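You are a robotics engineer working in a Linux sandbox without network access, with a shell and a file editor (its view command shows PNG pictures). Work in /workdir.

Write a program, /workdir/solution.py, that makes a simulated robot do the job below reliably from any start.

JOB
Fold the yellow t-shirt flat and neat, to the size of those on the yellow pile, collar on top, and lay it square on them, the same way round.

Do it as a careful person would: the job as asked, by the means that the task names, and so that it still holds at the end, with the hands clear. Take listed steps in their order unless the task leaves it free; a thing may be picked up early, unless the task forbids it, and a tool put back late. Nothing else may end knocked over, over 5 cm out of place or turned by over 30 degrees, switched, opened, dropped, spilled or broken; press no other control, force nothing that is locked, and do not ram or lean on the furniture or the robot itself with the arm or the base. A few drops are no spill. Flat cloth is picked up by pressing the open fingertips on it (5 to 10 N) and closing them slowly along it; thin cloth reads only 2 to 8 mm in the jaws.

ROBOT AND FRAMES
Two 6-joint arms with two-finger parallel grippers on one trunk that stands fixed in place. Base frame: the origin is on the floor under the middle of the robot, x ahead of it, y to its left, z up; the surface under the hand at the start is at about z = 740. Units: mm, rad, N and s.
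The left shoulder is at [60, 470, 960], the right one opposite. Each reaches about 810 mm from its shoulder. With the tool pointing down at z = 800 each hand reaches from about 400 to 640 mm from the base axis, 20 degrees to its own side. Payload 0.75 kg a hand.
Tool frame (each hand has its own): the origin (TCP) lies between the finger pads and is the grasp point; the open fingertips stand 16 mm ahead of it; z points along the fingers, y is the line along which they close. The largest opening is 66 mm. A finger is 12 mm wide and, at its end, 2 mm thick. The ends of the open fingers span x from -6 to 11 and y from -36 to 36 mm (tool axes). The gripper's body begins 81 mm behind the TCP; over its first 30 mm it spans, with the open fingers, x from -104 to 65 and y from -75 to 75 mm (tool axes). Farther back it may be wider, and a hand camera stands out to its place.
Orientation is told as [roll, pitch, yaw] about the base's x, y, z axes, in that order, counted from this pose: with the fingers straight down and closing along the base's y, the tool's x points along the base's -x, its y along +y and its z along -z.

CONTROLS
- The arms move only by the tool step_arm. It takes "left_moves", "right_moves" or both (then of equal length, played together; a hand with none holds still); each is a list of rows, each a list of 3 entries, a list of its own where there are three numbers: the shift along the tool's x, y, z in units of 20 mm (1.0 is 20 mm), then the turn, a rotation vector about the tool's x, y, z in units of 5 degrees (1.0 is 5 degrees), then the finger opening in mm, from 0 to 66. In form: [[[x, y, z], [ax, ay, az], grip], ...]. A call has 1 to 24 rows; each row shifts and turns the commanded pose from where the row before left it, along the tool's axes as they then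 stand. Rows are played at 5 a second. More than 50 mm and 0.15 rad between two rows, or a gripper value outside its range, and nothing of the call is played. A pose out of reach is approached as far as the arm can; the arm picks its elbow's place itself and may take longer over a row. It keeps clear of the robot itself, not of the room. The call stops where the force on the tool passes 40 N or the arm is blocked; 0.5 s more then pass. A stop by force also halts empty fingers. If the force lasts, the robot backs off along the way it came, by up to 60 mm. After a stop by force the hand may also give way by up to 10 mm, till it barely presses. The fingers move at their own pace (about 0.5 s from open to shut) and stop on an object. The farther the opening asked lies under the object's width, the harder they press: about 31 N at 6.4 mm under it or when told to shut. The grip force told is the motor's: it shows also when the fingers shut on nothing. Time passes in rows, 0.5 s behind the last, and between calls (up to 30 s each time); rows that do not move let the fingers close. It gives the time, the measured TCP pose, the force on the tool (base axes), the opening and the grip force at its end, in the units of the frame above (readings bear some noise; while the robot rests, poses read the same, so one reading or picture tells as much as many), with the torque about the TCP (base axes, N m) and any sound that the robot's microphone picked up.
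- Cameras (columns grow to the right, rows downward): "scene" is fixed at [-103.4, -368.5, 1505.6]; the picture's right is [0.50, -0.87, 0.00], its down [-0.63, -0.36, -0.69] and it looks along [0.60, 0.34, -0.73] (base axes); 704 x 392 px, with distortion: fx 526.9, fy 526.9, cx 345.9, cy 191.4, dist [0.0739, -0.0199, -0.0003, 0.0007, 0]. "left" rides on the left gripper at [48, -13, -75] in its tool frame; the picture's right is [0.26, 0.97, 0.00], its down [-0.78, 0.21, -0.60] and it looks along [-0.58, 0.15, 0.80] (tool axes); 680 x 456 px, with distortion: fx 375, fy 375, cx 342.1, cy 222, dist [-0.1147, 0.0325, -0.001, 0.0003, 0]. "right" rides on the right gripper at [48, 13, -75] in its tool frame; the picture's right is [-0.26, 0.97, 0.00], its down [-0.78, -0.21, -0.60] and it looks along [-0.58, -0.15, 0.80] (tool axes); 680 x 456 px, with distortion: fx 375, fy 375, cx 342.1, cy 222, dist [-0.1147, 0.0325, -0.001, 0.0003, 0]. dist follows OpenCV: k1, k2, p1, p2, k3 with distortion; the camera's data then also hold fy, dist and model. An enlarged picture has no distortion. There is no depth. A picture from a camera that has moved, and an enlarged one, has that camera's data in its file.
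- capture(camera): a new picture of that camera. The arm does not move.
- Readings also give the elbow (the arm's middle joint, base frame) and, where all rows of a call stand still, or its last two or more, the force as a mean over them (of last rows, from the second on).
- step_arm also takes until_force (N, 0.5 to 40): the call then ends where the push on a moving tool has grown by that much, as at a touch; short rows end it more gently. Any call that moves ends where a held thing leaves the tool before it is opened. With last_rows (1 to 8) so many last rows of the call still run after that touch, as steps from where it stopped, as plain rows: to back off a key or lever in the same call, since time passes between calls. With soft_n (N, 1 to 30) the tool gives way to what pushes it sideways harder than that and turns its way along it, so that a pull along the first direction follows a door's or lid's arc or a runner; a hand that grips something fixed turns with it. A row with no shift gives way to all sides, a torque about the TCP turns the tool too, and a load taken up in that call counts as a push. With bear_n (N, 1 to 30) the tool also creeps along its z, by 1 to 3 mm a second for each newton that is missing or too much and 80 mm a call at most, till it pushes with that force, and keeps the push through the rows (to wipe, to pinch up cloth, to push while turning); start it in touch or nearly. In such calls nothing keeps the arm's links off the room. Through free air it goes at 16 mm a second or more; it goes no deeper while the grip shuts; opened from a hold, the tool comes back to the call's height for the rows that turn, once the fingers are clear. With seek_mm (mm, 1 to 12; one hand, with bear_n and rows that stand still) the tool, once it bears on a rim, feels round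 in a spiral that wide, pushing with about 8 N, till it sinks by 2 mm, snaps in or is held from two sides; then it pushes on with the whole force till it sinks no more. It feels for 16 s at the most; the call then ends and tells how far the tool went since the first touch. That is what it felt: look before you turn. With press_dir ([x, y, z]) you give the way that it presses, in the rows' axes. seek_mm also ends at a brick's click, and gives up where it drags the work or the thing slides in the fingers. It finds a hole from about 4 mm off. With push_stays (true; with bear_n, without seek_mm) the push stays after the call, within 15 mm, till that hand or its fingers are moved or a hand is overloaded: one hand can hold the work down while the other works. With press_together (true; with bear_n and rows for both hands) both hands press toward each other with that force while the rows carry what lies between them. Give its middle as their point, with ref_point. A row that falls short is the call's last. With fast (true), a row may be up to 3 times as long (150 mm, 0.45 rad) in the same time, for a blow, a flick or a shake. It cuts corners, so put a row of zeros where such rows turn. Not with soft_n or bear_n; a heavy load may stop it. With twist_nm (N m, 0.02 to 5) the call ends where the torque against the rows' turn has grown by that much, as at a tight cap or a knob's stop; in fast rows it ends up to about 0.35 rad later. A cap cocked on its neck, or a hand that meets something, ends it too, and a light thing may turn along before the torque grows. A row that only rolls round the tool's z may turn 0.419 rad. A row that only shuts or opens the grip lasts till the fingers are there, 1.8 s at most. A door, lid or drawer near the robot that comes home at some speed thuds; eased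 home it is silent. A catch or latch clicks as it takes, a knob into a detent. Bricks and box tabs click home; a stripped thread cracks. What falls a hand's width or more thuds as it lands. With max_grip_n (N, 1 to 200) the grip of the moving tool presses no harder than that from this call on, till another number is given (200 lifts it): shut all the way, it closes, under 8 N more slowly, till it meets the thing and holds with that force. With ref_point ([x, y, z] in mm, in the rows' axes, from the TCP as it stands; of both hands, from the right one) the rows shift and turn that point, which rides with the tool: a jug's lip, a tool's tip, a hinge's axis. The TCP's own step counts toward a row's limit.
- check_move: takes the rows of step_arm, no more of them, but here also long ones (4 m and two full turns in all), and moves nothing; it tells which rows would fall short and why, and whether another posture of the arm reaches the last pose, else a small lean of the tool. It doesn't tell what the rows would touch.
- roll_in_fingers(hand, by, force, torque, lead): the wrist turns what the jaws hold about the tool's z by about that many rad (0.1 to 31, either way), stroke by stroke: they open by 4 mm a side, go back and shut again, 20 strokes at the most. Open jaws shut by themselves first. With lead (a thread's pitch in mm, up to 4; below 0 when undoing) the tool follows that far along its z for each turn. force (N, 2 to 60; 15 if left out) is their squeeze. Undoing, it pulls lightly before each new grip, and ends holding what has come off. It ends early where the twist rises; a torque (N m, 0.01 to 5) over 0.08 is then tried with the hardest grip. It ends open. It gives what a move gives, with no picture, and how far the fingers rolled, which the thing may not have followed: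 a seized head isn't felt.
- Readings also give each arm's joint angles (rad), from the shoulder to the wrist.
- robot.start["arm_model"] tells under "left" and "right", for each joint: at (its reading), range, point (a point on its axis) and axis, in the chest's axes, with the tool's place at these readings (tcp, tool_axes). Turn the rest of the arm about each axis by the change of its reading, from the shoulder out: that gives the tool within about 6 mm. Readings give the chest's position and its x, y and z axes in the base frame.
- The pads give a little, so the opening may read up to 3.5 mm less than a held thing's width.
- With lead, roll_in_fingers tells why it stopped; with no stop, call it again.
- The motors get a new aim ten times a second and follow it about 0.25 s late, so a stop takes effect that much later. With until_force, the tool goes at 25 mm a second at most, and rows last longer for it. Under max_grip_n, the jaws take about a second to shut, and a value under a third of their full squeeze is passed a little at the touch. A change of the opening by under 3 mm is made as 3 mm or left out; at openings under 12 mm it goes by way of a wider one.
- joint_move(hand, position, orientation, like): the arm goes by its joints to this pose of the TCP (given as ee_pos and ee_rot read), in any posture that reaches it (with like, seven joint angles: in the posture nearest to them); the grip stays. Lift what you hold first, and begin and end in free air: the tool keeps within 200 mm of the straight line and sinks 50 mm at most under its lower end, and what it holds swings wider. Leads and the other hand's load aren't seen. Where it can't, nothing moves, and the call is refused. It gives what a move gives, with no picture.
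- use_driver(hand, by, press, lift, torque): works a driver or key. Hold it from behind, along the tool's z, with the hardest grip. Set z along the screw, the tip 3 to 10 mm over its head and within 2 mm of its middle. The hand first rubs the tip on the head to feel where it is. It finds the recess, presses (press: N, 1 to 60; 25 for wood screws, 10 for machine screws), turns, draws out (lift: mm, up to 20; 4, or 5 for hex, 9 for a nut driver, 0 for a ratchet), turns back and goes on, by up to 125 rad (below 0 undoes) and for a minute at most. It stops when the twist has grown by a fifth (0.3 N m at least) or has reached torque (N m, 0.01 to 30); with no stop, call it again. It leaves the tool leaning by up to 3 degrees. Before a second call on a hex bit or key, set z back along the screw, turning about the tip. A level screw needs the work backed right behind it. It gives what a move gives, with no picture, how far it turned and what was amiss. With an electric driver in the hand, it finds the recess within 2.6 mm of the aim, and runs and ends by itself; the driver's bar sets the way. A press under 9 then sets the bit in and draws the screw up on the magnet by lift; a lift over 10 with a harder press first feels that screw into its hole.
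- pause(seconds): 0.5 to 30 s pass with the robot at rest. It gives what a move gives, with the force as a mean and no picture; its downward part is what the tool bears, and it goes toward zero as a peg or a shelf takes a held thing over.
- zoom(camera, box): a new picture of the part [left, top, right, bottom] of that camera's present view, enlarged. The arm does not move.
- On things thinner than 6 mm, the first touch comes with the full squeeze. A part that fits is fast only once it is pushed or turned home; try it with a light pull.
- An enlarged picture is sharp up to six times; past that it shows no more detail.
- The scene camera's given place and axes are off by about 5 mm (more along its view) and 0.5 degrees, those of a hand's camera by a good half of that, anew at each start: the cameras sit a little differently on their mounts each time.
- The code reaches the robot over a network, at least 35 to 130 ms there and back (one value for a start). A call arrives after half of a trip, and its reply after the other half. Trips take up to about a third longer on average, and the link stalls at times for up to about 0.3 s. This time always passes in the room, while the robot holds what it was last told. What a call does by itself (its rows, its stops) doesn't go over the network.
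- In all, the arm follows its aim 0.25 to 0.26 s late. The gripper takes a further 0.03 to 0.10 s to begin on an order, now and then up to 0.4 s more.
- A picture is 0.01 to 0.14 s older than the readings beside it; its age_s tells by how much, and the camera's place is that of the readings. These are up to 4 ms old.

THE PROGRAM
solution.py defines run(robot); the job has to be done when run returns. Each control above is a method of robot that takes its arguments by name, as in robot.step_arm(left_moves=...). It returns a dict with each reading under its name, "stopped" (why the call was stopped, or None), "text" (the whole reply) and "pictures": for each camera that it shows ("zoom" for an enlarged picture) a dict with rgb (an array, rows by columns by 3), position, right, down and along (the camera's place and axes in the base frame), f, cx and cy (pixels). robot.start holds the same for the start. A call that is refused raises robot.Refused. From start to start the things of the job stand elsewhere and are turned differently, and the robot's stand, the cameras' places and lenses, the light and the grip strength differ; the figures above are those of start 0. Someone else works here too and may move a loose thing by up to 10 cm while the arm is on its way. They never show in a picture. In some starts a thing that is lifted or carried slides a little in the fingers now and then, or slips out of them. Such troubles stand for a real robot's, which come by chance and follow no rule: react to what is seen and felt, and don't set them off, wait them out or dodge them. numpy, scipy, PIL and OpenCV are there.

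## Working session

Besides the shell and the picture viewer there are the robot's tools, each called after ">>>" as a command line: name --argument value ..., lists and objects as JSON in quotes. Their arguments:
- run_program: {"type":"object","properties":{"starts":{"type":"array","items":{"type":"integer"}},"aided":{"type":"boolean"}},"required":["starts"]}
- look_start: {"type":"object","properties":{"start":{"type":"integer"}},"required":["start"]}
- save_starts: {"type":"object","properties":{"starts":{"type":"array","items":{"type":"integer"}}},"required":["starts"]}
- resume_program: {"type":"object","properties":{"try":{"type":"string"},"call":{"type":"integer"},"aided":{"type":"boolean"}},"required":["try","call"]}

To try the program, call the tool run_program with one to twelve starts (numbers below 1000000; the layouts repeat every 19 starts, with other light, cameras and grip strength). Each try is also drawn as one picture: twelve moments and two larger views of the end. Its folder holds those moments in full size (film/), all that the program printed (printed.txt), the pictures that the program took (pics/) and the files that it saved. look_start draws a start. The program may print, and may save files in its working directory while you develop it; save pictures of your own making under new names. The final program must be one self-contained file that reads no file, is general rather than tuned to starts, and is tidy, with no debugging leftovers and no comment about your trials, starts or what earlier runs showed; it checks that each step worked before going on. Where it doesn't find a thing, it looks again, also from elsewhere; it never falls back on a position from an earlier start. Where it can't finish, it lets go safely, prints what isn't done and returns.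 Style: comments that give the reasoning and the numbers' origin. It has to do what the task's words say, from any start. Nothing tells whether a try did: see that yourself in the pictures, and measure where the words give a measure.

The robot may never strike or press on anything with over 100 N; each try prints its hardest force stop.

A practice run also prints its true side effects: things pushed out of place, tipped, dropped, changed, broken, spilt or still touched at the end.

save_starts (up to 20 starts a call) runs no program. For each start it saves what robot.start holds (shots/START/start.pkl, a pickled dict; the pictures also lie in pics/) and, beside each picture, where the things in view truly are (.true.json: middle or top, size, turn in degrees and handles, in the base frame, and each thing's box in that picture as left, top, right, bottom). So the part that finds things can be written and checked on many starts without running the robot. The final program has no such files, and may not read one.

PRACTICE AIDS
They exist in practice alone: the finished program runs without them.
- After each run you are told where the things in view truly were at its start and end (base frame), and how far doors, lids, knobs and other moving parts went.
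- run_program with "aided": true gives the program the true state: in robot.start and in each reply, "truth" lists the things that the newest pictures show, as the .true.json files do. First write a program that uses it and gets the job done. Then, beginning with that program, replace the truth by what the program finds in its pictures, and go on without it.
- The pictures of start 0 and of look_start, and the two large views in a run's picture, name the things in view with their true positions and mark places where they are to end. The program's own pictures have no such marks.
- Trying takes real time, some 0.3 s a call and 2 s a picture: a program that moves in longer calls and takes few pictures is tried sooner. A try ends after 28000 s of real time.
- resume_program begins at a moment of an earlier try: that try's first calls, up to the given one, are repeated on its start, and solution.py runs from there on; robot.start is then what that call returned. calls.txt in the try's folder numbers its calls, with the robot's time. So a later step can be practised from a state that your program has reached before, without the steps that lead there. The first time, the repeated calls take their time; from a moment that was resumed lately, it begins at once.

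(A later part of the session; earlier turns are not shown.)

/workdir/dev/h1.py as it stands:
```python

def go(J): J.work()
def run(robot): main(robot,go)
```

```bash
cd /workdir && cat src/f_*.py
```

```text
# ----------------------------------------------------------------- the job

VAR = dict(d=16, inset=14, opening=40, wring=2.3, taut=5, glide=50, side_h=(395, 375), lax=0)


def tip_grab(cloth, tip, depth=14):
    inward = cloth.inward(tip)
    return Grab(tip + depth * inward, across(inward))


def towing(start, goal, hitch):
    """The frames that a packet passes from start to goal, towed by its point `hitch`.

    Sliding on its whole underside, it trails like a cart whose axle lies
    behind its middle by (radius of gyration) squared over the hitch's distance.
    """
    axle = -hitch * (start.size @ start.size / 12) / (hitch @ hitch)
    first, last = start.place(axle), goal.place(axle)
    distance = length(last - first)   # the longer handle at the goal makes the last stretch the straightest
    controls = np.array([first, first + 0.3 * distance * unit(start.way(hitch)),
                         last - 0.45 * distance * unit(goal.way(hitch)), last])
    curve, shares = BPoly(controls[:, None], [0, 1]), np.linspace(0, 1, 13)
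    ups = direction(heading(curve(shares, 1)) - heading(hitch))
    return [Frame(point - Frame(point, up).way(axle), up, start.size) for point, up in zip(curve(shares), ups)]


def check_rectangle(cloth, box, size, name):
    """The task's measures, less 3 mm for the cameras: size within 25 mm, nothing sticking out by 15."""
    up, left = box.axes
    bulges = []
    for outward, along, (depth, breadth) in ((left, up, box.size[::-1]), (-left, up, box.size[::-1]),
                                             (-up, left, box.size)):
        rims = [cloth.rim(box.origin + share * breadth * along, outward) for share in np.linspace(-0.35, 0.35, 9)]
        bulges.append(depth / 2 - np.median((rims - box.origin) @ outward))
    log("  RECT", name, box.origin, np.degrees(heading(box.up)).round(), box.size, "bulges", np.array(bulges),
        "fill", round(cloth.area / np.prod(box.size), 2), "lump", round(cloth.lump, 1),
        "print", box.local(cloth.red.mean(0)) - (box.size[0] / 2, 0) if len(cloth.red) else "")
    require(np.all(np.abs(box.size - size) < 22 + VAR["lax"]), f"{name} is not of the right size")
    require(max(bulges) < 14 + VAR["lax"], f"something sticks out of {name}")


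class Job(Worker):
    """The steps of the job. Each one first checks that the shirt lies as it needs it."""

    def __init__(self, robot):
        super().__init__(robot)
        # Four views of the table's middle, so that the fingers hide nothing.
        self.table_stops = [{arm: (x, y * arm.side - 30, 520) for arm in self.arms}
                            for x, y in ((500, 125), (400, 190))]
        self.more_stops = [{self.left: (330, 60, 560), self.right: (520, -400, 520)}]
        self.steps = [self.spread, self.fold_first_side, self.fold_second_side, self.fold_in_half,
                      self.slide_to_runway, self.tow_onto_pile]
        self.pile_mask = None
        self.blind_moves = self.side_moves = 0

    def work(self, due=1, moves=50):
        """Look, and take the step that is due or else the last one before it that fits."""
        tried = []
        for _ in range(moves):
            shirt = self.see_shirt()
            for index in range(due, -1, -1):
                try:
                    require(index == 0 or tried[-3:] != [index] * 3, "three tries of this step were in vain")
                    self.steps[index](shirt)
                except (Untidy, Unreachable) as trouble:
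                    log("  NOT", self.steps[index].__name__, trouble)
                    if index == due > 1:
                        print(f"Going back: {trouble}.")
                    continue
                except Interrupted as trouble:
                    print(f"Looking again: {trouble}.")
                break
            log("  DID", self.steps[index].__name__)
            tried.append(index)
            due = min(index + 1, len(self.steps) - 1)
            if self.steps[index] == self.tow_onto_pile and self.lies_on_pile():
                return
        raise GiveUp("the shirt does not lie neatly folded on the pile")

    # Looking

    def yellow_things(self, top, least_area=8000):
        return pieces(top.cloth & (MAP[..., 1] < self.room.left + 15), least_area)

    def prepare(self):
        """Calibrate the arms on the shirt's weave, then find the table's edges and the pile."""
        views = []
        for stops in (self.table_stops, self.more_stops):
            views += self.views_from(stops)
            centres = [places(mask).mean(0) for view in views
                       for mask in self.yellow_things(TopView([view], 30), 5000)]
            # Both hands' cameras must get near it, so it has to lie between the arms.
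            centres = [centre for centre in centres if abs(centre[1]) < 270]
            if centres and self.calibrate(above(np.median(centres, axis=0), 22), views) > 0.6:
                break
        else:
            raise GiveUp("the shirt was not seen well enough to calibrate the arms; it is not folded")
        room = self.room
        for x in (440, 330, 550):
            views += self.views_from([{self.right: (x, y, 500)} for y in (-330, -450)])
            top = TopView(views)
            room.near, room.far, room.left, room.right = top.table_edges()
            things = [Cloth(mask, top.red, top.relief(mask)) for mask in self.yellow_things(top)]
            if len(things) >= 2:
                break
        else:
            raise GiveUp("the shirt and the yellow pile were not both found; the shirt is not folded")
        # The pile is the one that fills its rectangle and shows the whole print.
        pile = max(things, key=lambda thing: thing.area / np.prod(thing.box(AHEAD[:2]).size) + 0.2 * thing.print_share)
        self.pile_mask, room.pile, room.pile_height = pile.mask, pile.box(AHEAD[:2]), np.median(pile.heights)
        self.see_pile()

    def beside_pile(self, top):
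        """The cloth that is not the pile, if there is any."""
        things = self.yellow_things(top)
        if len(things) >= 2:   # the pile lies apart, so a move of it can be followed
            pile = max(things, key=lambda mask: np.sum(mask & self.pile_mask))
        else:
            pile = self.pile_mask
        top.cloth &= cv2.dilate(np.uint8(pile), disc(6)) == 0
        return next((Cloth(mask, top.red, top.relief(mask)) for mask in self.yellow_things(top)), None)

    def see_shirt(self):
        for stops in (self.table_stops, self.more_stops + self.table_stops):
            shirt = self.beside_pile(self.look(stops))
            if shirt and (shirt.centre[0] > 540 or shirt.centre[1] < -200):   # at the rim of those views
                shirt = self.beside_pile(self.look_closely(shirt.centre, 10))
            if shirt:
                return shirt
        raise GiveUp("the shirt is no longer to be seen; it is not folded and on the pile")

    def look_over_pile(self, height):
        """All the cloth at the pile: its mask, its print and its heights."""
        top = self.look_closely(self.room.pile.origin, height)
        footprint = self.room.pile.outside(MAP[..., :2]) < 0
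        things = [mask for mask in self.yellow_things(top) if np.any(mask & footprint)]
        if not things:
            raise Interrupted("the pile was not seen")
        mask = max(things, key=lambda mask: np.sum(mask & footprint))
        return mask, top.red, top.relief(mask)

    def see_pile(self):
        """Measure the pile's top shirt. Its print lies toward the end without the collar."""
        room = self.room
        mask, red, heights = self.look_over_pile(room.pile_height - 5)
        level = cv2.morphologyEx(np.uint8(mask & (heights > 0.65 * room.pile_height)), cv2.MORPH_OPEN, disc(10))
        for part in pieces(ndimage.binary_fill_holes(level), 20000):
            top = Cloth(part, red, heights)
            frame = top.box(AHEAD[:2])
            long_way = frame.axes[np.argmax(frame.size)]
            if top.print_share > 0.3:
                room.pile = top.box(long_way * np.sign(long_way @ (frame.origin - top.red.mean(0))))
                room.pile.size += 7   # its rounded edges reach a little beyond the level top
                room.pile_height = np.median(top.heights)
                self.pile_mask = room.pile.outside(MAP[..., :2]) < 6
                return
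        raise Interrupted("the pile's top was not made out")

    # Spreading

    def spread(self, shirt):
        """Hang the shirt by ever better points until it lies flat, face up, collar to the left.

        Hung by any tip, a true corner sinks lowest. Hung by both of these,
        one half falls open and shows a sleeve and the hem corner below it.
        Hung by those two, the whole shirt opens.
        """
        shape, blind_moves = shirt.flat_shape, self.blind_moves % 3
        side = self.open_side(shirt) if self.side_moves < 3 else None
        try:
            if side and shape.up[1] > -0.3:
                self.blind_moves, self.side_moves = 0, self.side_moves + 1
                return self.hang_by_side(shirt, side)
            if blind_moves and not side and np.ptp(shirt.edge, axis=0).sum() > 480:   # it is drawn out
                self.blind_moves += 1
                return self.hang_by_ends(shirt, again=blind_moves == 2)
        except Unreachable:
            pass
        self.blind_moves, self.side_moves = 1, 0
        # The tips that stick out most, best on the far side, where there is room.
        tips = sorted(shirt.edge, key=lambda tip: -length(tip - shirt.centre) - 0.3 * tip[0])[::25]
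        if side:   # the collar lies to the right: bring its end round
            tips.insert(0, shirt.corner(shape.place(NECK, side), shape.up))
        return self.drag_out(shirt, tips)

    @staticmethod
    def side_corners(shirt, shape, side):
        return (shirt.corner(shape.place(SLEEVE, side), shape.way((0.4, 1), side)),
                shirt.corner(shape.place(HEM, side), shape.way((-1, 1), side)))

    def open_side(self, shirt):
        """The side, 1 or -1, whose sleeve and hem corner lie nearest to their places, if any does."""
        shape = shirt.flat_shape
        if shirt.area < 0.55 * FLAT_AREA or shirt.agreement(shape.place(dotted(SHAPE))) < 0.35:
            return None
        misses = {}
        for side in (1, -1):
            sleeve, hem = self.side_corners(shirt, shape, side)
            miss = length(np.array([sleeve, hem]) - shape.place([SLEEVE, HEM], side))
            if np.all(miss < (80, 45)) and 305 < length(sleeve - hem) < 375:
                misses[side] = miss.sum()
        return min(misses, key=misses.get, default=None)

    def drag_out(self, shirt, tips):
        """Hang the shirt by one tip and draw it out across the table, tip to the left."""
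        near = max(300, self.room.near + 50)

        def option(tip, share):
            grab = tip_grab(shirt, tip)
            twist = share * wrap(np.radians(130) - heading(grab.spot - shirt.centre))
            return [grab], [Station([(*grab.spot, 300)]), Station([(600, -210, 470)], twist / 2),
                            Station([(near / 2 + 290, -40, 210)], twist), Station([(near, 110, 12)], twist)]

        self.move_cloth(option(tip, share) for tip in tips for share in (1, 0.5, 0))

    def hang_by_ends(self, shirt, again):
        """Hang it by its two ends or, if that has not opened it, by one and what then hung lowest."""
        edge = shirt.edge[::2]
        ends = edge[list(np.unravel_index(length(edge[:, None] - edge).argmax(), (len(edge),) * 2))]
        right, left = sorted(ends, key=lambda end: end @ (-0.3, 1))
        if again:
            right = edge[np.argmax(np.abs((edge - left) @ across(unit(right - left))) + 0.3 * length(edge - left))]
        grabs = [tip_grab(shirt, left), tip_grab(shirt, right)]
        # Ends that lie far apart are taut already, and the tufts in the jaws take up cloth.
        span = 0.92 * length(grabs[0].spot - grabs[1].spot) + 25
        self.hang_and_lay(grabs, span, 390 if again else 340,
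                          away=True, near=max(295, self.room.near + 40), left=self.room.left - 60)

    def hang_by_side(self, shirt, side):
        """Laid back the way it came up, the shirt keeps its face; laid the other way, it turns over."""
        grabs = [tip_grab(shirt, corner) for corner in self.side_corners(shirt, shirt.flat_shape, side)]
        # 345 mm is the way between the two pinches round the armpit, just taut.
        self.hang_and_lay(grabs, 345, np.array(VAR["side_h"]), away=(side < 0) == (shirt.print_share > 0.15),
                          near=max(250, self.room.near), left=min(135, self.room.left - 68), glide=VAR["glide"])

    def hang_and_lay(self, grabs, span, height, away, near, left, glide=0):
        """Hang the shirt between the hands and draw it down onto the table, away from the robot or toward it."""
        twist = wrap(np.pi / 2 - heading(grabs[0].spot - grabs[1].spot))
        sense = 1 if away else -1

        def way(spare):
            first, last = (near + 0.6 * spare, 605 - spare)[::sense]

            def at(x, heights, **more):
                return Station([(x, y - 0.6 * spare, z) for y, z in zip((left, left - span), heights * np.ones(2))],
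                               twist, **more)

            return [Station([(*grab.spot, 100) for grab in grabs]), at(last - 50 * sense, height),
                    at(first, height, step=80), *[at(first + glide * sense, height - glide)] * (glide > 0),
                    at(first + (120 + 0.3 * glide) * sense, 110, step=70), at(last - 65 * sense, 40),
                    at(last, 10, lean=(-0.6 * sense, 0), care=0.8, step=30)]

        self.move_cloth((grabs, way(spare)) for spare in (0, 25, 50))

    # Folding

    @property
    def widths(self):
        """The strip's width at the shoulders and at the hem.

        Soft folds spread by about 10 mm, and the hem half is to hide under the other.
        """
        return self.room.pile.size[1] - np.array([14, 22])

    def fold_first_side(self, shirt):
        """Lift the far fold line and lay the shirt back face down, with that side folded on top."""
        shape = shirt.flat_shape
        require(shirt.print_share > 0.6 and shirt.area > 0.8 * FLAT_AREA and shape.up[1] > 0.7,
                "the shirt does not lie open, face up and with its collar to the left")
        for line in ([(0, 50), HEM, (100, 155)], [(412, 0), NECK, (398, 100)]):
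            # A tuck that two hangings have left is small enough to fall out in this one.
            require(shirt.agreement(shape.place(dotted(line), -1)) > (0.7 if self.side_moves < 2 else 0.4),
                    "the far hem corner or shoulder is out of place")
        out = shape.way((0, -1))
        shoulder, hem = self.widths / 2 + ROLL
        neck = shirt.corner(shape.place(NECK, -1), shape.up, 25)
        corner = self.side_corners(shirt, shape, -1)[1]
        if length(corner - shape.place(HEM, -1)) > 22:   # it is tucked under
            corner = shape.place(HEM, -1)
        spots = [shirt.rim(neck + (shoulder - NECK[1]) * out, shape.up, 18),
                 shirt.rim(corner + (hem - HEM[1]) * out, -shape.up, 14)]
        self.blind_moves = self.side_moves = 0
        self.hang_and_lay([Grab(spot, out) for spot in spots], length(spots[0] - spots[1]) + 15, 335,
                          away=False, near=max(265, self.room.near + 22), left=min(165, self.room.left - 55))

    def fold_second_side(self, shirt):
        """Carry the far sleeve and hem corner over to their mirror places."""
        rows = np.linspace(*np.percentile(shirt.points[:, 1], [8, 88]), 15)
        crease = np.array([shirt.rim(np.array([400, y]), -AHEAD[:2]) for y in rows])
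        up = unit([np.polyfit(crease[:, 1], crease[:, 0], 1)[0], 1])
        out = -across(up)
        shape = Frame(shirt.rim(crease.mean(0) + self.widths.mean() / 2 * out, -up), up)
        sleeve = shirt.corner(shape.place(SLEEVE, -1), shape.way((0.2, -1)), 60)
        hem = self.side_corners(shirt, shape, -1)[1]
        misses = length(np.array([sleeve, hem]) - shape.place([SLEEVE, HEM], -1))
        log("  first side", np.ptp(crease @ out), misses, shape.local(np.array([sleeve, hem])).ravel())
        require(shirt.print_share < 0.15 and np.ptp(crease @ out) < 18 and np.all(misses < (40, 30)),
                "the first side's fold is not straight and flat")
        grabs = [Grab(tip_grab(shirt, sleeve, 18).spot, out), Grab(hem + 14 * up - 13 * out, out)]
        flaps = [(grab.spot - crease.mean(0)) @ out - width for grab, width in zip(grabs, self.widths)]

        def at(share, rise, **more):   # the tuft in the jaws takes up 15 mm of each flap
            return Station([(*(grab.spot - share * (2 * flap - 2 * ROLL - 15) * out + taut * up), 14 + rise * flap)
                            for grab, flap, taut in zip(grabs, flaps, (4, -4))], step=25, **more)

        way = [at(0.2, 0.4), at(0.5, 0.55), at(0.8, 0.35), at(1, 0, lean=0.8 * out, care=1)]
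        self.move_cloth([(grabs, way)])

    def fold_in_half(self, shirt):
        """Roll the shoulders over to the hem, which brings the front and the collar on top.

        The hands stay low, so that the sleeves never hang and slump. They keep the
        shoulders taut and yaw outward, or the collar would stay curled back.
        """
        strip = shirt.box(LEFT[:2])
        up, left = strip.axes
        require(shirt.print_share < 0.15, "the strip does not lie face down")
        check_rectangle(shirt, strip, (NECK[0] + 8, self.widths[0]), "the strip")
        sides = (-left, left)   # the far shoulder is in reach of the left hand only
        edges = [shirt.rim(strip.place((strip.size[0] / 2 - 45, 0)), side, VAR["d"]) for side in sides]
        grabs = [Grab(shirt.rim(edge, up, VAR["inset"]), unit(up + side), VAR["opening"]) for edge, side in zip(edges, sides)]

        def at(ahead, height, wring, **more):
            return Station([(*(grab.spot + ahead * up + VAR["taut"] * side), height) for grab, side in zip(grabs, sides)],
                           step=25, wring=wring * VAR["wring"], **more)

        def way(extra):
            # The lift draws the hem 65 mm nearer to the left arm, and the extra if need be.
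            # The fold moves half as far as the hands, and its roll adds 13 mm to the packet.
            end = 65 + extra - 2 * (self.room.pile.size[0] - 13)
            return [at(25 + 0.4 * extra, 100 + 0.9 * extra, 0.4), at(0.5 * end, 80, 0.6), at(0.85 * end, 80, 0.9),
                    at(end, 30, 1, lean=0.8 * up, care=0.5)]

        self.move_cloth((grabs, way(extra)) for extra in (0, 20, 40, 60))

    # Stacking

    def neat_packet(self, shirt):
        """The folded shirt's rectangle, if it is neat. The print tells where the collar is."""
        require(shirt.print_share > 0.6, "the packet does not lie face up")
        packet = shirt.box(shirt.centre - shirt.red.mean(0))
        check_rectangle(shirt, packet, self.room.pile.size, "the packet")
        collar = packet.local(shirt.red.mean(0)) + (NECK[0] - PRINT[0], 0)
        require(np.all(np.abs(collar - (packet.size[0] / 2, 0)) < 20 + VAR["lax"]), "the collar is not in the middle of its end")
        require(shirt.lump < 14 + VAR["lax"], "the packet is not smooth")
        return packet

    def has_room(self, packet, gap):
        """On the table, clear of the walls and by that gap of the pile."""
        room, corners = self.room, packet.corners()
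        return (np.all((corners > (room.near - 20, room.right + 20)) & (corners < (room.far - 20, room.left)))
                and room.pile.outside(dotted(corners[[0, 1, 2, 3, 0]])).min() > gap)

    def runways(self, size):
        """Places from which the right corner of the packet's fold leads it onto the pile, the straightest first."""
        pile = self.room.pile
        for bend in np.radians(np.arange(0, 66, 5)):
            up, bearing = direction(heading(pile.up) + bend), direction(heading(pile.way(size)) + 0.45 * bend)
            packets = (Frame(pile.origin + distance * bearing, up, size) for distance in range(250, 400, 10))
            packet = next((packet for packet in packets if self.has_room(packet, 35)), None)
            if packet and length(packet.origin - self.right.shoulder[:2]) < 690:   # the reach for pressing
                yield packet

    def slide_to_runway(self, shirt):
        packet = self.neat_packet(shirt)
        self.see_pile()

        def options():
            for goal in self.runways(packet.size):
                twist = wrap(heading(goal.up) - heading(packet.up))
                stops = [(packet.origin + goal.origin) / 2, *grid((400, -200), (660, 20), 30, 0)[..., :2].reshape(-1, 2)]
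                stops.sort(key=lambda stop: length(stop - packet.origin) ** 2 + length(stop - goal.origin) ** 2)
                for stop in stops:   # round the pile by way of a stop, turning all along
                    track = np.r_[dotted([packet.origin, stop, goal.origin], 45), [goal.origin]]
                    twists = np.linspace(0, twist, len(track))
                    frames = [Frame(spot, up, packet.size) for spot, up in zip(track, direction(heading(packet.up) + twists))]
                    if all(self.has_room(frame, 15) for frame in frames[1:]):
                        for back in (0, 25, 45):   # pressed nearer to its fold, it can be pushed farther
                            yield ([Grab(packet.place((-back, 0)), packet.axes[1], 64, PRESSED)],
                                   [Station([(*frame.place((-back, 0)), PRESSED)], angle, care=2, pressing=True)
                                    for frame, angle in zip(frames[1:], twists[1:])])
                        break

        self.slide_cloth(options())

    def tow_onto_pile(self, shirt):
        """Only the right arm reaches the pile, and a packet that hung from one hand would fall open."""
        packet = self.neat_packet(shirt)
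        require(any(length(runway.origin - packet.origin) < 40 and runway.up @ packet.up > np.cos(0.2)
                    for runway in self.runways(packet.size)), "the packet is not ready for towing")
        self.tow(shirt, packet, -1, self.room.pile)

    def tow(self, shirt, packet, side, goal):
        """Draw the packet along by a corner of its fold, where a pinch takes all layers."""
        outward = unit(packet.way((-1, side)))
        spot = shirt.corner(packet.place(packet.size / 2 * (-1, side)), outward) - 15 * outward
        grab = Grab(spot, outward, 46, PRESSED - 3 + self.room.ground(spot, 0))
        hitch = packet.local(spot)
        frames = towing(packet, goal, hitch)[1:]
        spots = np.array([frame.place(hitch) for frame in frames])
        # The corner rides 75 mm over the pile, so that the edges beside it clear the pile's.
        heights = np.minimum(grab.height + 15 + 1.5 * length(spots - spot),
                             self.room.ground(spots[-1], 20) + 20 + 0.6 * length(spots - spots[-1]))
        draw([spots], closed=False)
        way = [Station([(*place, min(height, self.room.pile_height + 75))],
                       wrap(heading(frame.up) - heading(packet.up)), step=22)
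               for frame, place, height in zip(frames, spots, heights)]
        self.move_cloth([([grab], way)])

    def see_stack(self):
        """The shirt on the pile: what rises over the pile's top or lies beyond it."""
        mask, red, heights = self.look_over_pile(self.room.pile_height + 15)
        mask &= (heights > self.room.pile_height + 10) | (self.room.pile.outside(MAP[..., :2]) > 10)
        parts = pieces(cv2.morphologyEx(np.uint8(ndimage.binary_fill_holes(mask)), cv2.MORPH_OPEN, disc(6)), 15000)
        return Cloth(parts[0], red, heights) if parts else None

    def lies_on_pile(self):
        shirt, pile = self.see_stack(), self.room.pile
        if not shirt:
            return False
        packet = self.neat_packet(shirt)
        log("  STACK off", pile.local(packet.origin), np.degrees(wrap(heading(packet.up) - heading(pile.up))).round(1),
            "corners", np.abs(pile.local(packet.corners()) - pile.local(pile.corners())).max().round(1))
        return True
```

```bash
cd /workdir && cat dev/dbg.py dev/which.py dev/h1.py dev/plans.py dev/state.py dev/sub.py dev/fake.py; cat /tmp/t.py; sed -n 335,350p src/a_motion.py
```

```text
# ---- development only
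import pickle, time, traceback
LOGF=None
def log(*a):
    global LOGF
    if LOGF is None: LOGF=open('log.txt','w')
    with np.printoptions(precision=1,suppress=True,legacy='1.25'): print(*a,file=LOGF,flush=True)
class Spy:
    def __init__(s,robot):
        s.r=robot; s.start=robot.start; s.Refused=robot.Refused; s.t0=time.time(); s.truth=None; s.pile=None; s.motion=None; s.note(robot.start); s.n=0
        if 'arm_model' not in s.start:
            s.start=dict(robot.pause(seconds=0.5) if 'left_ee_pos' not in s.start else s.start)
            s.start['arm_model']={h:{'point':[[60,470*g,0]]*3+[[60,470*g,305.9]]*2+[[360,470*g,305.9]]*2,'tcp':[559.8,470*g,305.9]} for h,g in(('left',1),('right',-1))}
    def note(s,r):
        for t in r.get('truth') or []:
            if t['name']=='yellow t-shirt': s.truth=t
            if t['name'].startswith('folded') and t['centre'][2]>762: s.pile=t
    def __getattr__(s,name):
        def f(**k):
            s.n+=1
            try: r=getattr(s.r,name)(**k)
            except s.Refused as e: log(f'  #{s.n} REFUSED',e); raise
            s.note(r)
            if 'left_ee_pos' in r:
                s.last=r; txt=f"  #{s.n} rows {len(k.get('left_moves',[]))} t {r['t']} real {time.time()-s.t0:.0f}"
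                for a in s.motion.arms if s.motion else []:
                    a.read(r); e=a.motors[0]-a.sent[0]
                    txt+=' | %s at %s err %s F %s w %s'%(a.name[0],a.actual[0].round().astype(int),e.round().astype(int),np.round(r[a.name+'_force']).astype(int),a.width)
                log(txt)
                for l in r['text'].split('\n'):
                    if l and not l.startswith(('t:','left_','right_','chest','left joints allow','right joints allow')): log('     >',l)
            return r
        return f
    def tell(s,tag=''):
        if s.truth: log('TRUTH',tag,{k:v for k,v in s.truth.items() if k not in('name','box')})
def mosaic(views,height=3.0,low=(120,-700),high=(820,320),cell=1.0,centre=None):
    pts=grid(low,high,cell,TABLE_Z); pts[...,2]+=height; acc=np.zeros(pts.shape,np.float32); W=np.zeros(pts.shape[:2],np.float32)
    for v in views:
        y,r,t=v.colours(); m=cv2.morphologyEx(np.uint8(y|r|t),cv2.MORPH_CLOSE,np.ones((25,25)))
        m[[0,-1]]=0; m[:,[0,-1]]=0
        px=v.pixels(pts); w=cv2.remap(np.minimum(cv2.distanceTransform(m,cv2.DIST_L2,3),25)/25+0.02,px,None,1)**4
        d=np.float32(v.position-pts); w=w*(d[...,2]/np.linalg.norm(d,axis=-1))**12*(1 if v.arm else 0.02)
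        acc+=w[...,None]*cv2.remap(v.rgb,px,None,1); W+=w
    return np.uint8(acc/np.maximum(W,1e-20)[...,None])
NSAVE=[0]; LAST={}
PX=lambda p:np.int32(np.round((np.asarray(p,float)[...,:2]-[120,-700])[...,::-1]))
def save_top(top,tag,lines=(),dots=(),height=3.0,relief=None):
    NSAVE[0]+=1; LAST['name']=f'top{NSAVE[0]:02d}_{tag}.jpg'; LAST['im']=np.ascontiguousarray(mosaic(top.views,height)[...,::-1])
    draw(lines,dots); dump_views(top.views,f'views{NSAVE[0]:02d}')
    if relief is not None:
        im=cv2.applyColorMap(np.uint8(np.clip((relief+5)/55,0,1)*255),cv2.COLORMAP_TURBO); im[relief==0]=200
        cv2.imwrite(f'rel{NSAVE[0]:02d}.jpg',cv2.resize(im,None,fx=2,fy=2)[40:740,40:1060][::-1,::-1])
def draw(lines=(),dots=(),colour=(255,0,0),closed=True,thick=1):
    if not LAST: return
    for l in lines: cv2.polylines(LAST['im'],[PX(l)],closed,colour,thick)
    for d in dots: cv2.circle(LAST['im'],tuple(PX(d).tolist()),4,(255,0,255),-1)
    cv2.imwrite(LAST['name'],LAST['im'][::-1,::-1],[1,92])
def dump_views(views,name):
    pickle.dump([dict({k:x for k,x in v.__dict__.items() if k not in('masks',)},arm=v.arm.name if v.arm else None,rgb=cv2.imencode('.jpg',v.rgb,[1,97])[1]) for v in views],open(name+'.pkl','wb'))
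_wp=Worker.plan
def _m(self,options):
    r=_wp(self,options); grabs=r[0]
    log('MOVE',[(a.name[0],g.spot,np.degrees(heading(g.closing)).round()) for a,g in grabs.items()])
    draw([[g.spot-g.opening/2*unit(g.closing),g.spot+g.opening/2*unit(g.closing)] for g in grabs.values()],colour=(0,120,0),thick=2)
    return r
Worker.plan=_m
_look=Worker.look
def _l(self,stops,target=None,height=3.0): self.top=_look(self,stops,target,height); self.toph=height; return self.top
Worker.look=_l
TAG=['start']
def _wrap(name,tag):
    f=getattr(Job,name)
    def g(self,*a,**k):
        FILM[0]=FILMS.get(name,0)
        try: r=f(self,*a,**k); TAG[0]=tag; return r
        except (Untidy,Unreachable): raise
        except Interrupted as e: TAG[0]=tag+'X'; log('INTERRUPTED',name,e); raise
        finally: FILM[0]=0
    g.__name__=name; setattr(Job,name,g)
FILMS={}
for n,t in dict(drag_out='drag',hang_by_ends='ends',hang_by_side='side',fold_first_side='first',fold_second_side='strip',fold_in_half='half',slide_to_runway='slid',tow='towed').items(): _wrap(n,t)
def seen(self,C,tag,base=0):
    log('LOOK',NSAVE[0]+1,tag,'area %.2f print %.2f'%(C.area/FLAT_AREA,C.print_share),'H',np.percentile(C.heights,[5,25,50,75,95])-base,'call',self.robot.n,'middle',C.centre)
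    H=np.zeros(C.mask.shape); H[C.mask]=C.heights-base+1e-3
    save_top(self.top,tag,[C.edge],self.robot.truth['own_corners'] if self.robot.truth else (),self.toph,H); self.robot.tell(tag); return C
_ss=Job.see_shirt; Job.see_shirt=lambda self:seen(self,_ss(self),TAG[0])
_st=Job.see_stack
def _s(self):
    C=_st(self)
    if not C: log('no stack'); return C
    C=seen(self,C,'pile',self.room.pile_height); draw([self.room.pile.corners()],colour=(0,0,255)); log('  pile truth',self.robot.pile and (self.robot.pile['centre'],self.robot.pile['yaw']+90)); return C
Job.see_stack=_s
_sp=Job.see_pile
def _q(self):
    try: _sp(self)
    finally: dump_views(self.top.views,'pileviews')
    log('PILE',self.room.pile.origin,np.degrees(heading(self.room.pile.up)).round(1),self.room.pile.size,round(self.room.pile_height,1),'truth',self.robot.pile and (self.robot.pile['centre'],self.robot.pile['yaw']+90))
Job.see_pile=_q
_fs=Cloth.flat_shape.func
def _f(self):
    F=_fs(self); log('  fit agreement %.2f'%self.agreement(F.place(dotted(SHAPE))),F.up); draw([F.place(SHAPE)],colour=(0,0,255)); return F
Cloth.flat_shape.func=_f
_cal=Worker.calibrate
def _c(self,t,v):
    q=_cal(self,t,v); log('cal',t,round(q,2),[np.degrees(a.offset) for a in self.arms]); pickle.dump([(a.offset,a.mount) for a in self.arms],open('offsets.pkl','wb')); return q
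Worker.calibrate=_c
_plan=Motion.plan
def _p(self,arms,closings,stations):
    t=time.process_time()
    try: poses,cost=_plan(self,arms,closings,stations)
    except Unreachable as e: log('  unreachable',e,np.array(stations[-1].tips).round().tolist()); raise
    log('  plan cost %.2f cpu %.1f'%(cost,time.process_time()-t),[(a.name[0],'off',np.degrees(wrap(heading(poses[0][a][1][:,1])-heading(c),np.pi)).round(),'z0',poses[0][a][1][:2,2],'z1',poses[-1][a][1][:2,2]) for a,c in zip(arms,closings)],'to',np.array(stations[-1].tips).round().astype(int).tolist())
    return poses,cost
Motion.plan=_p
FILM=[0,0]
_play=Motion.play
def _pl(self,rows,fast=False):
    if not FILM[0] or len(rows)<10 or not any(g==0 for _,g in rows[0].values()): return _play(self,rows,fast)
    for i in range(0,len(rows),FILM[0]):
        _play(self,rows[i:i+FILM[0]],fast); snap(self)
def snap(M):
    p=M.robot.capture(camera='scene')['pictures']['scene']; FILM[1]+=1
    cv2.imwrite(f'snap{FILM[1]:02d}.jpg',np.ascontiguousarray(p['rgb'][...,::-1]))
Motion.play=_pl
PILES={0: (367, -454, 3), 1: (511, -392, -27), 2: (388, -379, 6), 3: (459, -454, -33), 4: (343, -504, 20), 5: (522, -367, -13), 6: (487, -441, -28), 7: (462, -498, -19), 8: (360, -464, -26), 9: (369, -387, 11), 10: (334, -489, 5), 11: (341, -536, 9), 12: (346, -441, 31), 13: (529, -413, -11), 14: (413, -460, 6), 15: (484, -454, -9), 16: (408, -484, 4), 17: (495, -438, -9), 18: (503, -366, 12)}
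def which(J): return min(PILES,key=lambda k:length(J.room.pile.origin-PILES[k][:2])+abs(np.degrees(heading(J.room.pile.up))-PILES[k][2]))
WATCH=(above((300,120),330),tool_axes(np.radians(-62)+np.pi,-1.75))
def side_snap(W):
    p=W.robot.capture(camera='left')['pictures']['left']; FILM[1]+=1
    cv2.imwrite(f'snap{FILM[1]:02d}.jpg',np.ascontiguousarray(p['rgb'][70:340,125:555,::-1]))
def main(robot,f):
    robot=Spy(robot); J=Job(robot); robot.motion=J.motion
    try:
        if 'restore' in globals(): restore(J)
        else: J.prepare()
        log('Room',list(vars(J.room).values())[:4]); pickle.dump(dict(off=[(a.offset,a.mount) for a in J.arms],room=list(vars(J.room).values())[:4],pile=list(vars(J.room.pile).values()),h=J.room.pile_height,hull=cv2.convexHull(np.float32(places(J.pile_mask)))[:,0]),open('state.pkl','wb'))
        f(J)
    except Exception as e: log(traceback.format_exc()); print(repr(e)[:100])
def steps(J,names):
    for name in names:
        for k in range(3):
            try:
                FILM[0]={'turn_over':8,'tow_onto_pile':6}.get(name,0); getattr(J,name)(); break
            except Unreachable: raise
            except Interrupted as e: log('INTERRUPTED',name,e)
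        FILM[0]=0
ALL=['spread_and_fold_first_side','fold_second_side','fold_in_half','turn_over','tow_onto_pile','square_up']
ORDER=[0,1,2,3,4,5,6,7,12,13,14,15,8,9,10,11,16,17,18]
def go(J):
    n=which(J); k=ORDER.index(n)
    VAR.update(lax=30,d=(16,30,44)[k%3],**(dict(inset=10,opening=46),dict(inset=22,opening=62))[k//3%2]); log('VAR',n,VAR)
    steps(J,ALL)
def run(robot): main(robot,go)
exec(open('/workdir/dev/off.py').read()); exec(open('/workdir/dev/which.py').read())
from fake import Fake
ROOMS={0:(174,812,242,-634),1:(206,904,240,-638),2:(212,918,240,-640),3:(170,858,194,-688),4:(174,852,188,-690),5:(210,906,240,-638),6:(180,864,188,-692),7:(176,860,188,-688),12:(176,802,244,-636),13:(212,920,240,-642),14:(212,912,242,-638),15:(256,960,186,-690),
 8:(174,812,240,-636),9:(174,812,240,-636),10:(174,812,240,-636),11:(174,852,188,-690),16:(174,852,188,-690),17:(210,906,240,-638),18:(210,906,240,-638)}
def job(n):
    J=Job(Spy(Fake(12))); J.room.near,J.room.far,J.room.left,J.room.right=ROOMS[n]
    x,y,a=PILES[n]; J.room.pile=Frame(np.array([x,y],float),direction(np.radians(a)),np.array([225.,189])); J.room.pile_height=35
    J.pile_mask=J.room.pile.outside(MAP[...,:2])<10; J.see_pile=lambda:None
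    def keep(o): J.last=J.plan(o)
    J.move_cloth=J.slide_cloth=keep
    return J
def cloth_of(f,h=3,relief=False):
    top=TopView(load_views(f),h); m=max(pieces(top.cloth&(MAP[...,1]<250),8000),key=lambda m:places(m)[:,1].mean())
    return Cloth(m,top.red,top.relief(m) if relief else np.zeros(m.shape))
def fake_packet(f):
    m=f.outside(MAP[...,:2])<0
    return Cloth(m,length(MAP[...,:2]-f.place((f.size[0]/2-144,0)))<35,np.zeros(m.shape))
def fake_strip(x,y,w):
    p=np.array([(0,0),(w,0),(w,412),(w/2+53,436),(w/2,420),(w/2-53,436),(0,412)])+(x,y-436)
    m=cv2.fillPoly(np.zeros(MAP.shape[:2],np.uint8),[np.int32(to_cells(p))],1)>0
    return Cloth(m,m&False,np.zeros(m.shape))
import sys,pickle,numpy as np
d=pickle.load(open(f'/workdir/runs/{sys.argv[1]}/state.pkl','rb')); L=lambda x:np.round(np.array(x,float),5).tolist()
open('/workdir/dev/st.py','w').write(f'''
def restore(J):
    for a,(o,m) in zip(J.arms,{L(d['off'])}): a.offset=np.array(o); a.mount=np.array(m)
    J.room.near,J.room.far,J.room.left,J.room.right={L(d['room'])}
    J.room.pile=Frame(*np.array({L(d['pile'])})); J.room.pile_height={L(d['h'])}
    J.pile_mask=cv2.fillPoly(np.zeros(MAP.shape[:2],np.uint8),[np.int32(to_cells({L(d['hull'])}))],1)>0
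''')
A='src/a_motion.py'; B='src/b_camera.py'; C='src/c_top.py'; D='src/d_shirt.py'; W='src/e_work.py'; F='src/f_job.py'
def sub(f,a,b,c=1):
    s=open(f).read(); assert a in s,(f,a); open(f,'w').write(s.replace(a,b,c))
def block(f,a,z,b):
    s=open(f).read(); i=s.index(a); j=s.index(z,i) if z else len(s); open(f,'w').write(s[:i]+b+s[j:])
"""kinematic stand-in: plays rows exactly, shows one fixed top picture on the table plane"""
import numpy as np, cv2, pickle, json, sys, os
sys.path.insert(0,'/workdir/dev')
from scipy.spatial.transform import Rotation as Rot
import vis, lib0
class Fake:
    class Refused(Exception): pass
    def __init__(s,st=12,image=None):
        s.start=pickle.load(open(f'/workdir/shots/{st}/start.pkl','rb')); s.start['truth']=json.load(open(f'/workdir/shots/{st}/pics/000_scene.true.json'))['things']
        s.s=dict(s.start); s.pose={h:(np.array(s.s[h+'_ee_pos']),lib0.rpy(s.s[h+'_ee_rot'])) for h in lib0.HANDS}
        s.imgs=image or []; s.shut=False; s.img=s.imgs.pop(0) if image else vis.ortho(s.start['pictures']['scene'],750,(120,820),(-700,320),1,False)
        s.cam={}
        for h in lib0.HANDS:
            p=s.start['pictures'][h]; t,R=s.pose[h]; s.cam[h]=(R.T@(p['position']-t),R.T@np.column_stack([p['right'],p['down'],p['along']]))
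    def step_arm(s,fast=False,**k):
        f=3 if fast else 1
        for h in lib0.HANDS:
            rows=k.get(h+'_moves',[]); assert len(rows)<=24
            for sh,tw,g in rows:
                p,R=s.pose[h]; assert np.linalg.norm(sh)*20<=50*f and np.radians(np.linalg.norm(tw)*5)<=.15*f and 0<=g<=66
                s.pose[h]=(p+R@sh*20,R@Rot.from_rotvec(np.radians(tw)*5).as_matrix()); s.s[h+'_gripper_width']=max(g,3)
                q=lib0.joints(h,*s.pose[h])
                if q is not None and (q[1]>1.22 or q[4]>2.19 or abs(q[5])>3.05): print('LIMIT',h,q)
            s.s[h+'_ee_pos']=s.pose[h][0].tolist(); s.s[h+'_ee_rot']=Rot.from_matrix(s.pose[h][1]@lib0.DOWN).as_euler('xyz').tolist()
        shut=min(s.s[h+'_gripper_width'] for h in lib0.HANDS)<=3
        if s.shut and not shut and s.imgs: s.img=s.imgs.pop(0)
        s.shut=shut
        s.s['t']=round(s.s['t']+.2*len(rows)+.6,1); s.s['text']=''
        return dict(s.s)
    def pause(s,seconds): return dict(s.s)
    def capture(s,camera):
        p=dict(s.start['pictures'][camera])
        if camera!='scene':
            t,R=s.pose[camera]; c=t+R@s.cam[camera][0]; A=R@s.cam[camera][1]; p.update(position=c,right=A[:,0],down=A[:,1],along=A[:,2])
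            if not hasattr(s,'n'):
                uv=np.stack(np.meshgrid(np.arange(680.),np.arange(456.)),-1).reshape(-1,1,2)
                n=cv2.undistortPoints(uv,np.array([[p['f'],0,p['cx']],[0,p['f'],p['cy']],[0,0,1]]),p['dist']).reshape(456,680,2); s.n=np.dstack([n,np.ones((456,680))])
            d=s.n@A.T; P=c+d*((745-c[2])/np.minimum(d[...,2:],-1e-3))
            p['rgb']=cv2.remap(s.img,np.float32(319-P[...,1]),np.float32(819-P[...,0]),1)[...,::-1]
        return dict(stopped=None,text='',pictures={camera:p},truth=s.start['truth'])
if __name__=='__main__':
    os.makedirs('/tmp/fk',exist_ok=True); os.chdir('/tmp/fk'); os.system('rm -f /tmp/fk/*')
    sys.path.insert(0,'/workdir'); import solution
    solution.run(Fake(int(sys.argv[1]) if len(sys.argv)>1 else 12, [cv2.imread(os.path.join('/workdir',f)) for f in sys.argv[2:]]))
exec(open('/workdir/dev/plans.py').read())
_log=log; log=lambda *a:_log(*a[:2]) if a[0].startswith('  unre') else OUT.append(a[0][11:16]) if a[0].startswith('  plan') else None
for n in range(19):
    J=job(n); OUT=[]
    try:
        J.fold_in_half(fake_strip(max(265,J.room.near+22),min(165,J.room.left-55)+35,180)); print(n,'half end',J.last[1][-1].tips[0].round(),end=' ')
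    except Exception as e: print(n,repr(e))
    try:
        p=Frame(np.array([350.,-90]),-LEFT[:2],np.array([222.,184])); J.slide_to_runway(fake_packet(p)); st=J.last[1]
        up=direction(-np.pi/2+st[-1].twist); back=length(np.array(st[0].tips[0][:2])-p.origin); g=Frame(st[-1].tips[0][:2]+back*up,up,p.size)
        print('runway',g.origin.round(),'bend',round(np.degrees(heading(up))-PILES[n][2]),'back',round(back),end=' ')
        J.tow_onto_pile(fake_packet(g)); print('twists',np.degrees([s.twist for s in J.last[1]][2::2]).round(),OUT)
    except Exception as e: print(n,repr(e))
    def line(starts, goals, grip, step=45.0, fast=False):
        """Rows along straight lines between poses, about `step` mm each."""
        count = max(max(length(goals[arm][0] - starts[arm][0]) / step,
                        length(rotvec(starts[arm][1].T @ goals[arm][1])) / (0.3 if fast else 0.13))
                    for arm in goals)
        shares = np.linspace(0, 1, max(1, int(np.ceil(count - 0.05))) + 1)[1:]
        return [{arm: (between(starts[arm], goals[arm], share), grip) for arm in goals} for share in shares]

    def swing(self, goals, grips=None):
        """Move empty hands through free air, by way of their rest if need be."""
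        now = {arm: arm.angles(arm.aim) for arm in self.arms}
        end = {**now, **{arm: arm.angles(pose) for arm, pose in goals.items()}}
        rest = {arm: arm.angles(arm.rest) for arm in self.arms}
        routes = [[now, end]]
        routes += [[now, {**now, arm: end[arm]}, end] for arm in self.arms]
        routes += [[now, {**now, arm: rest[arm]}, {**end, arm: rest[arm]}, end] for arm in self.arms]
```

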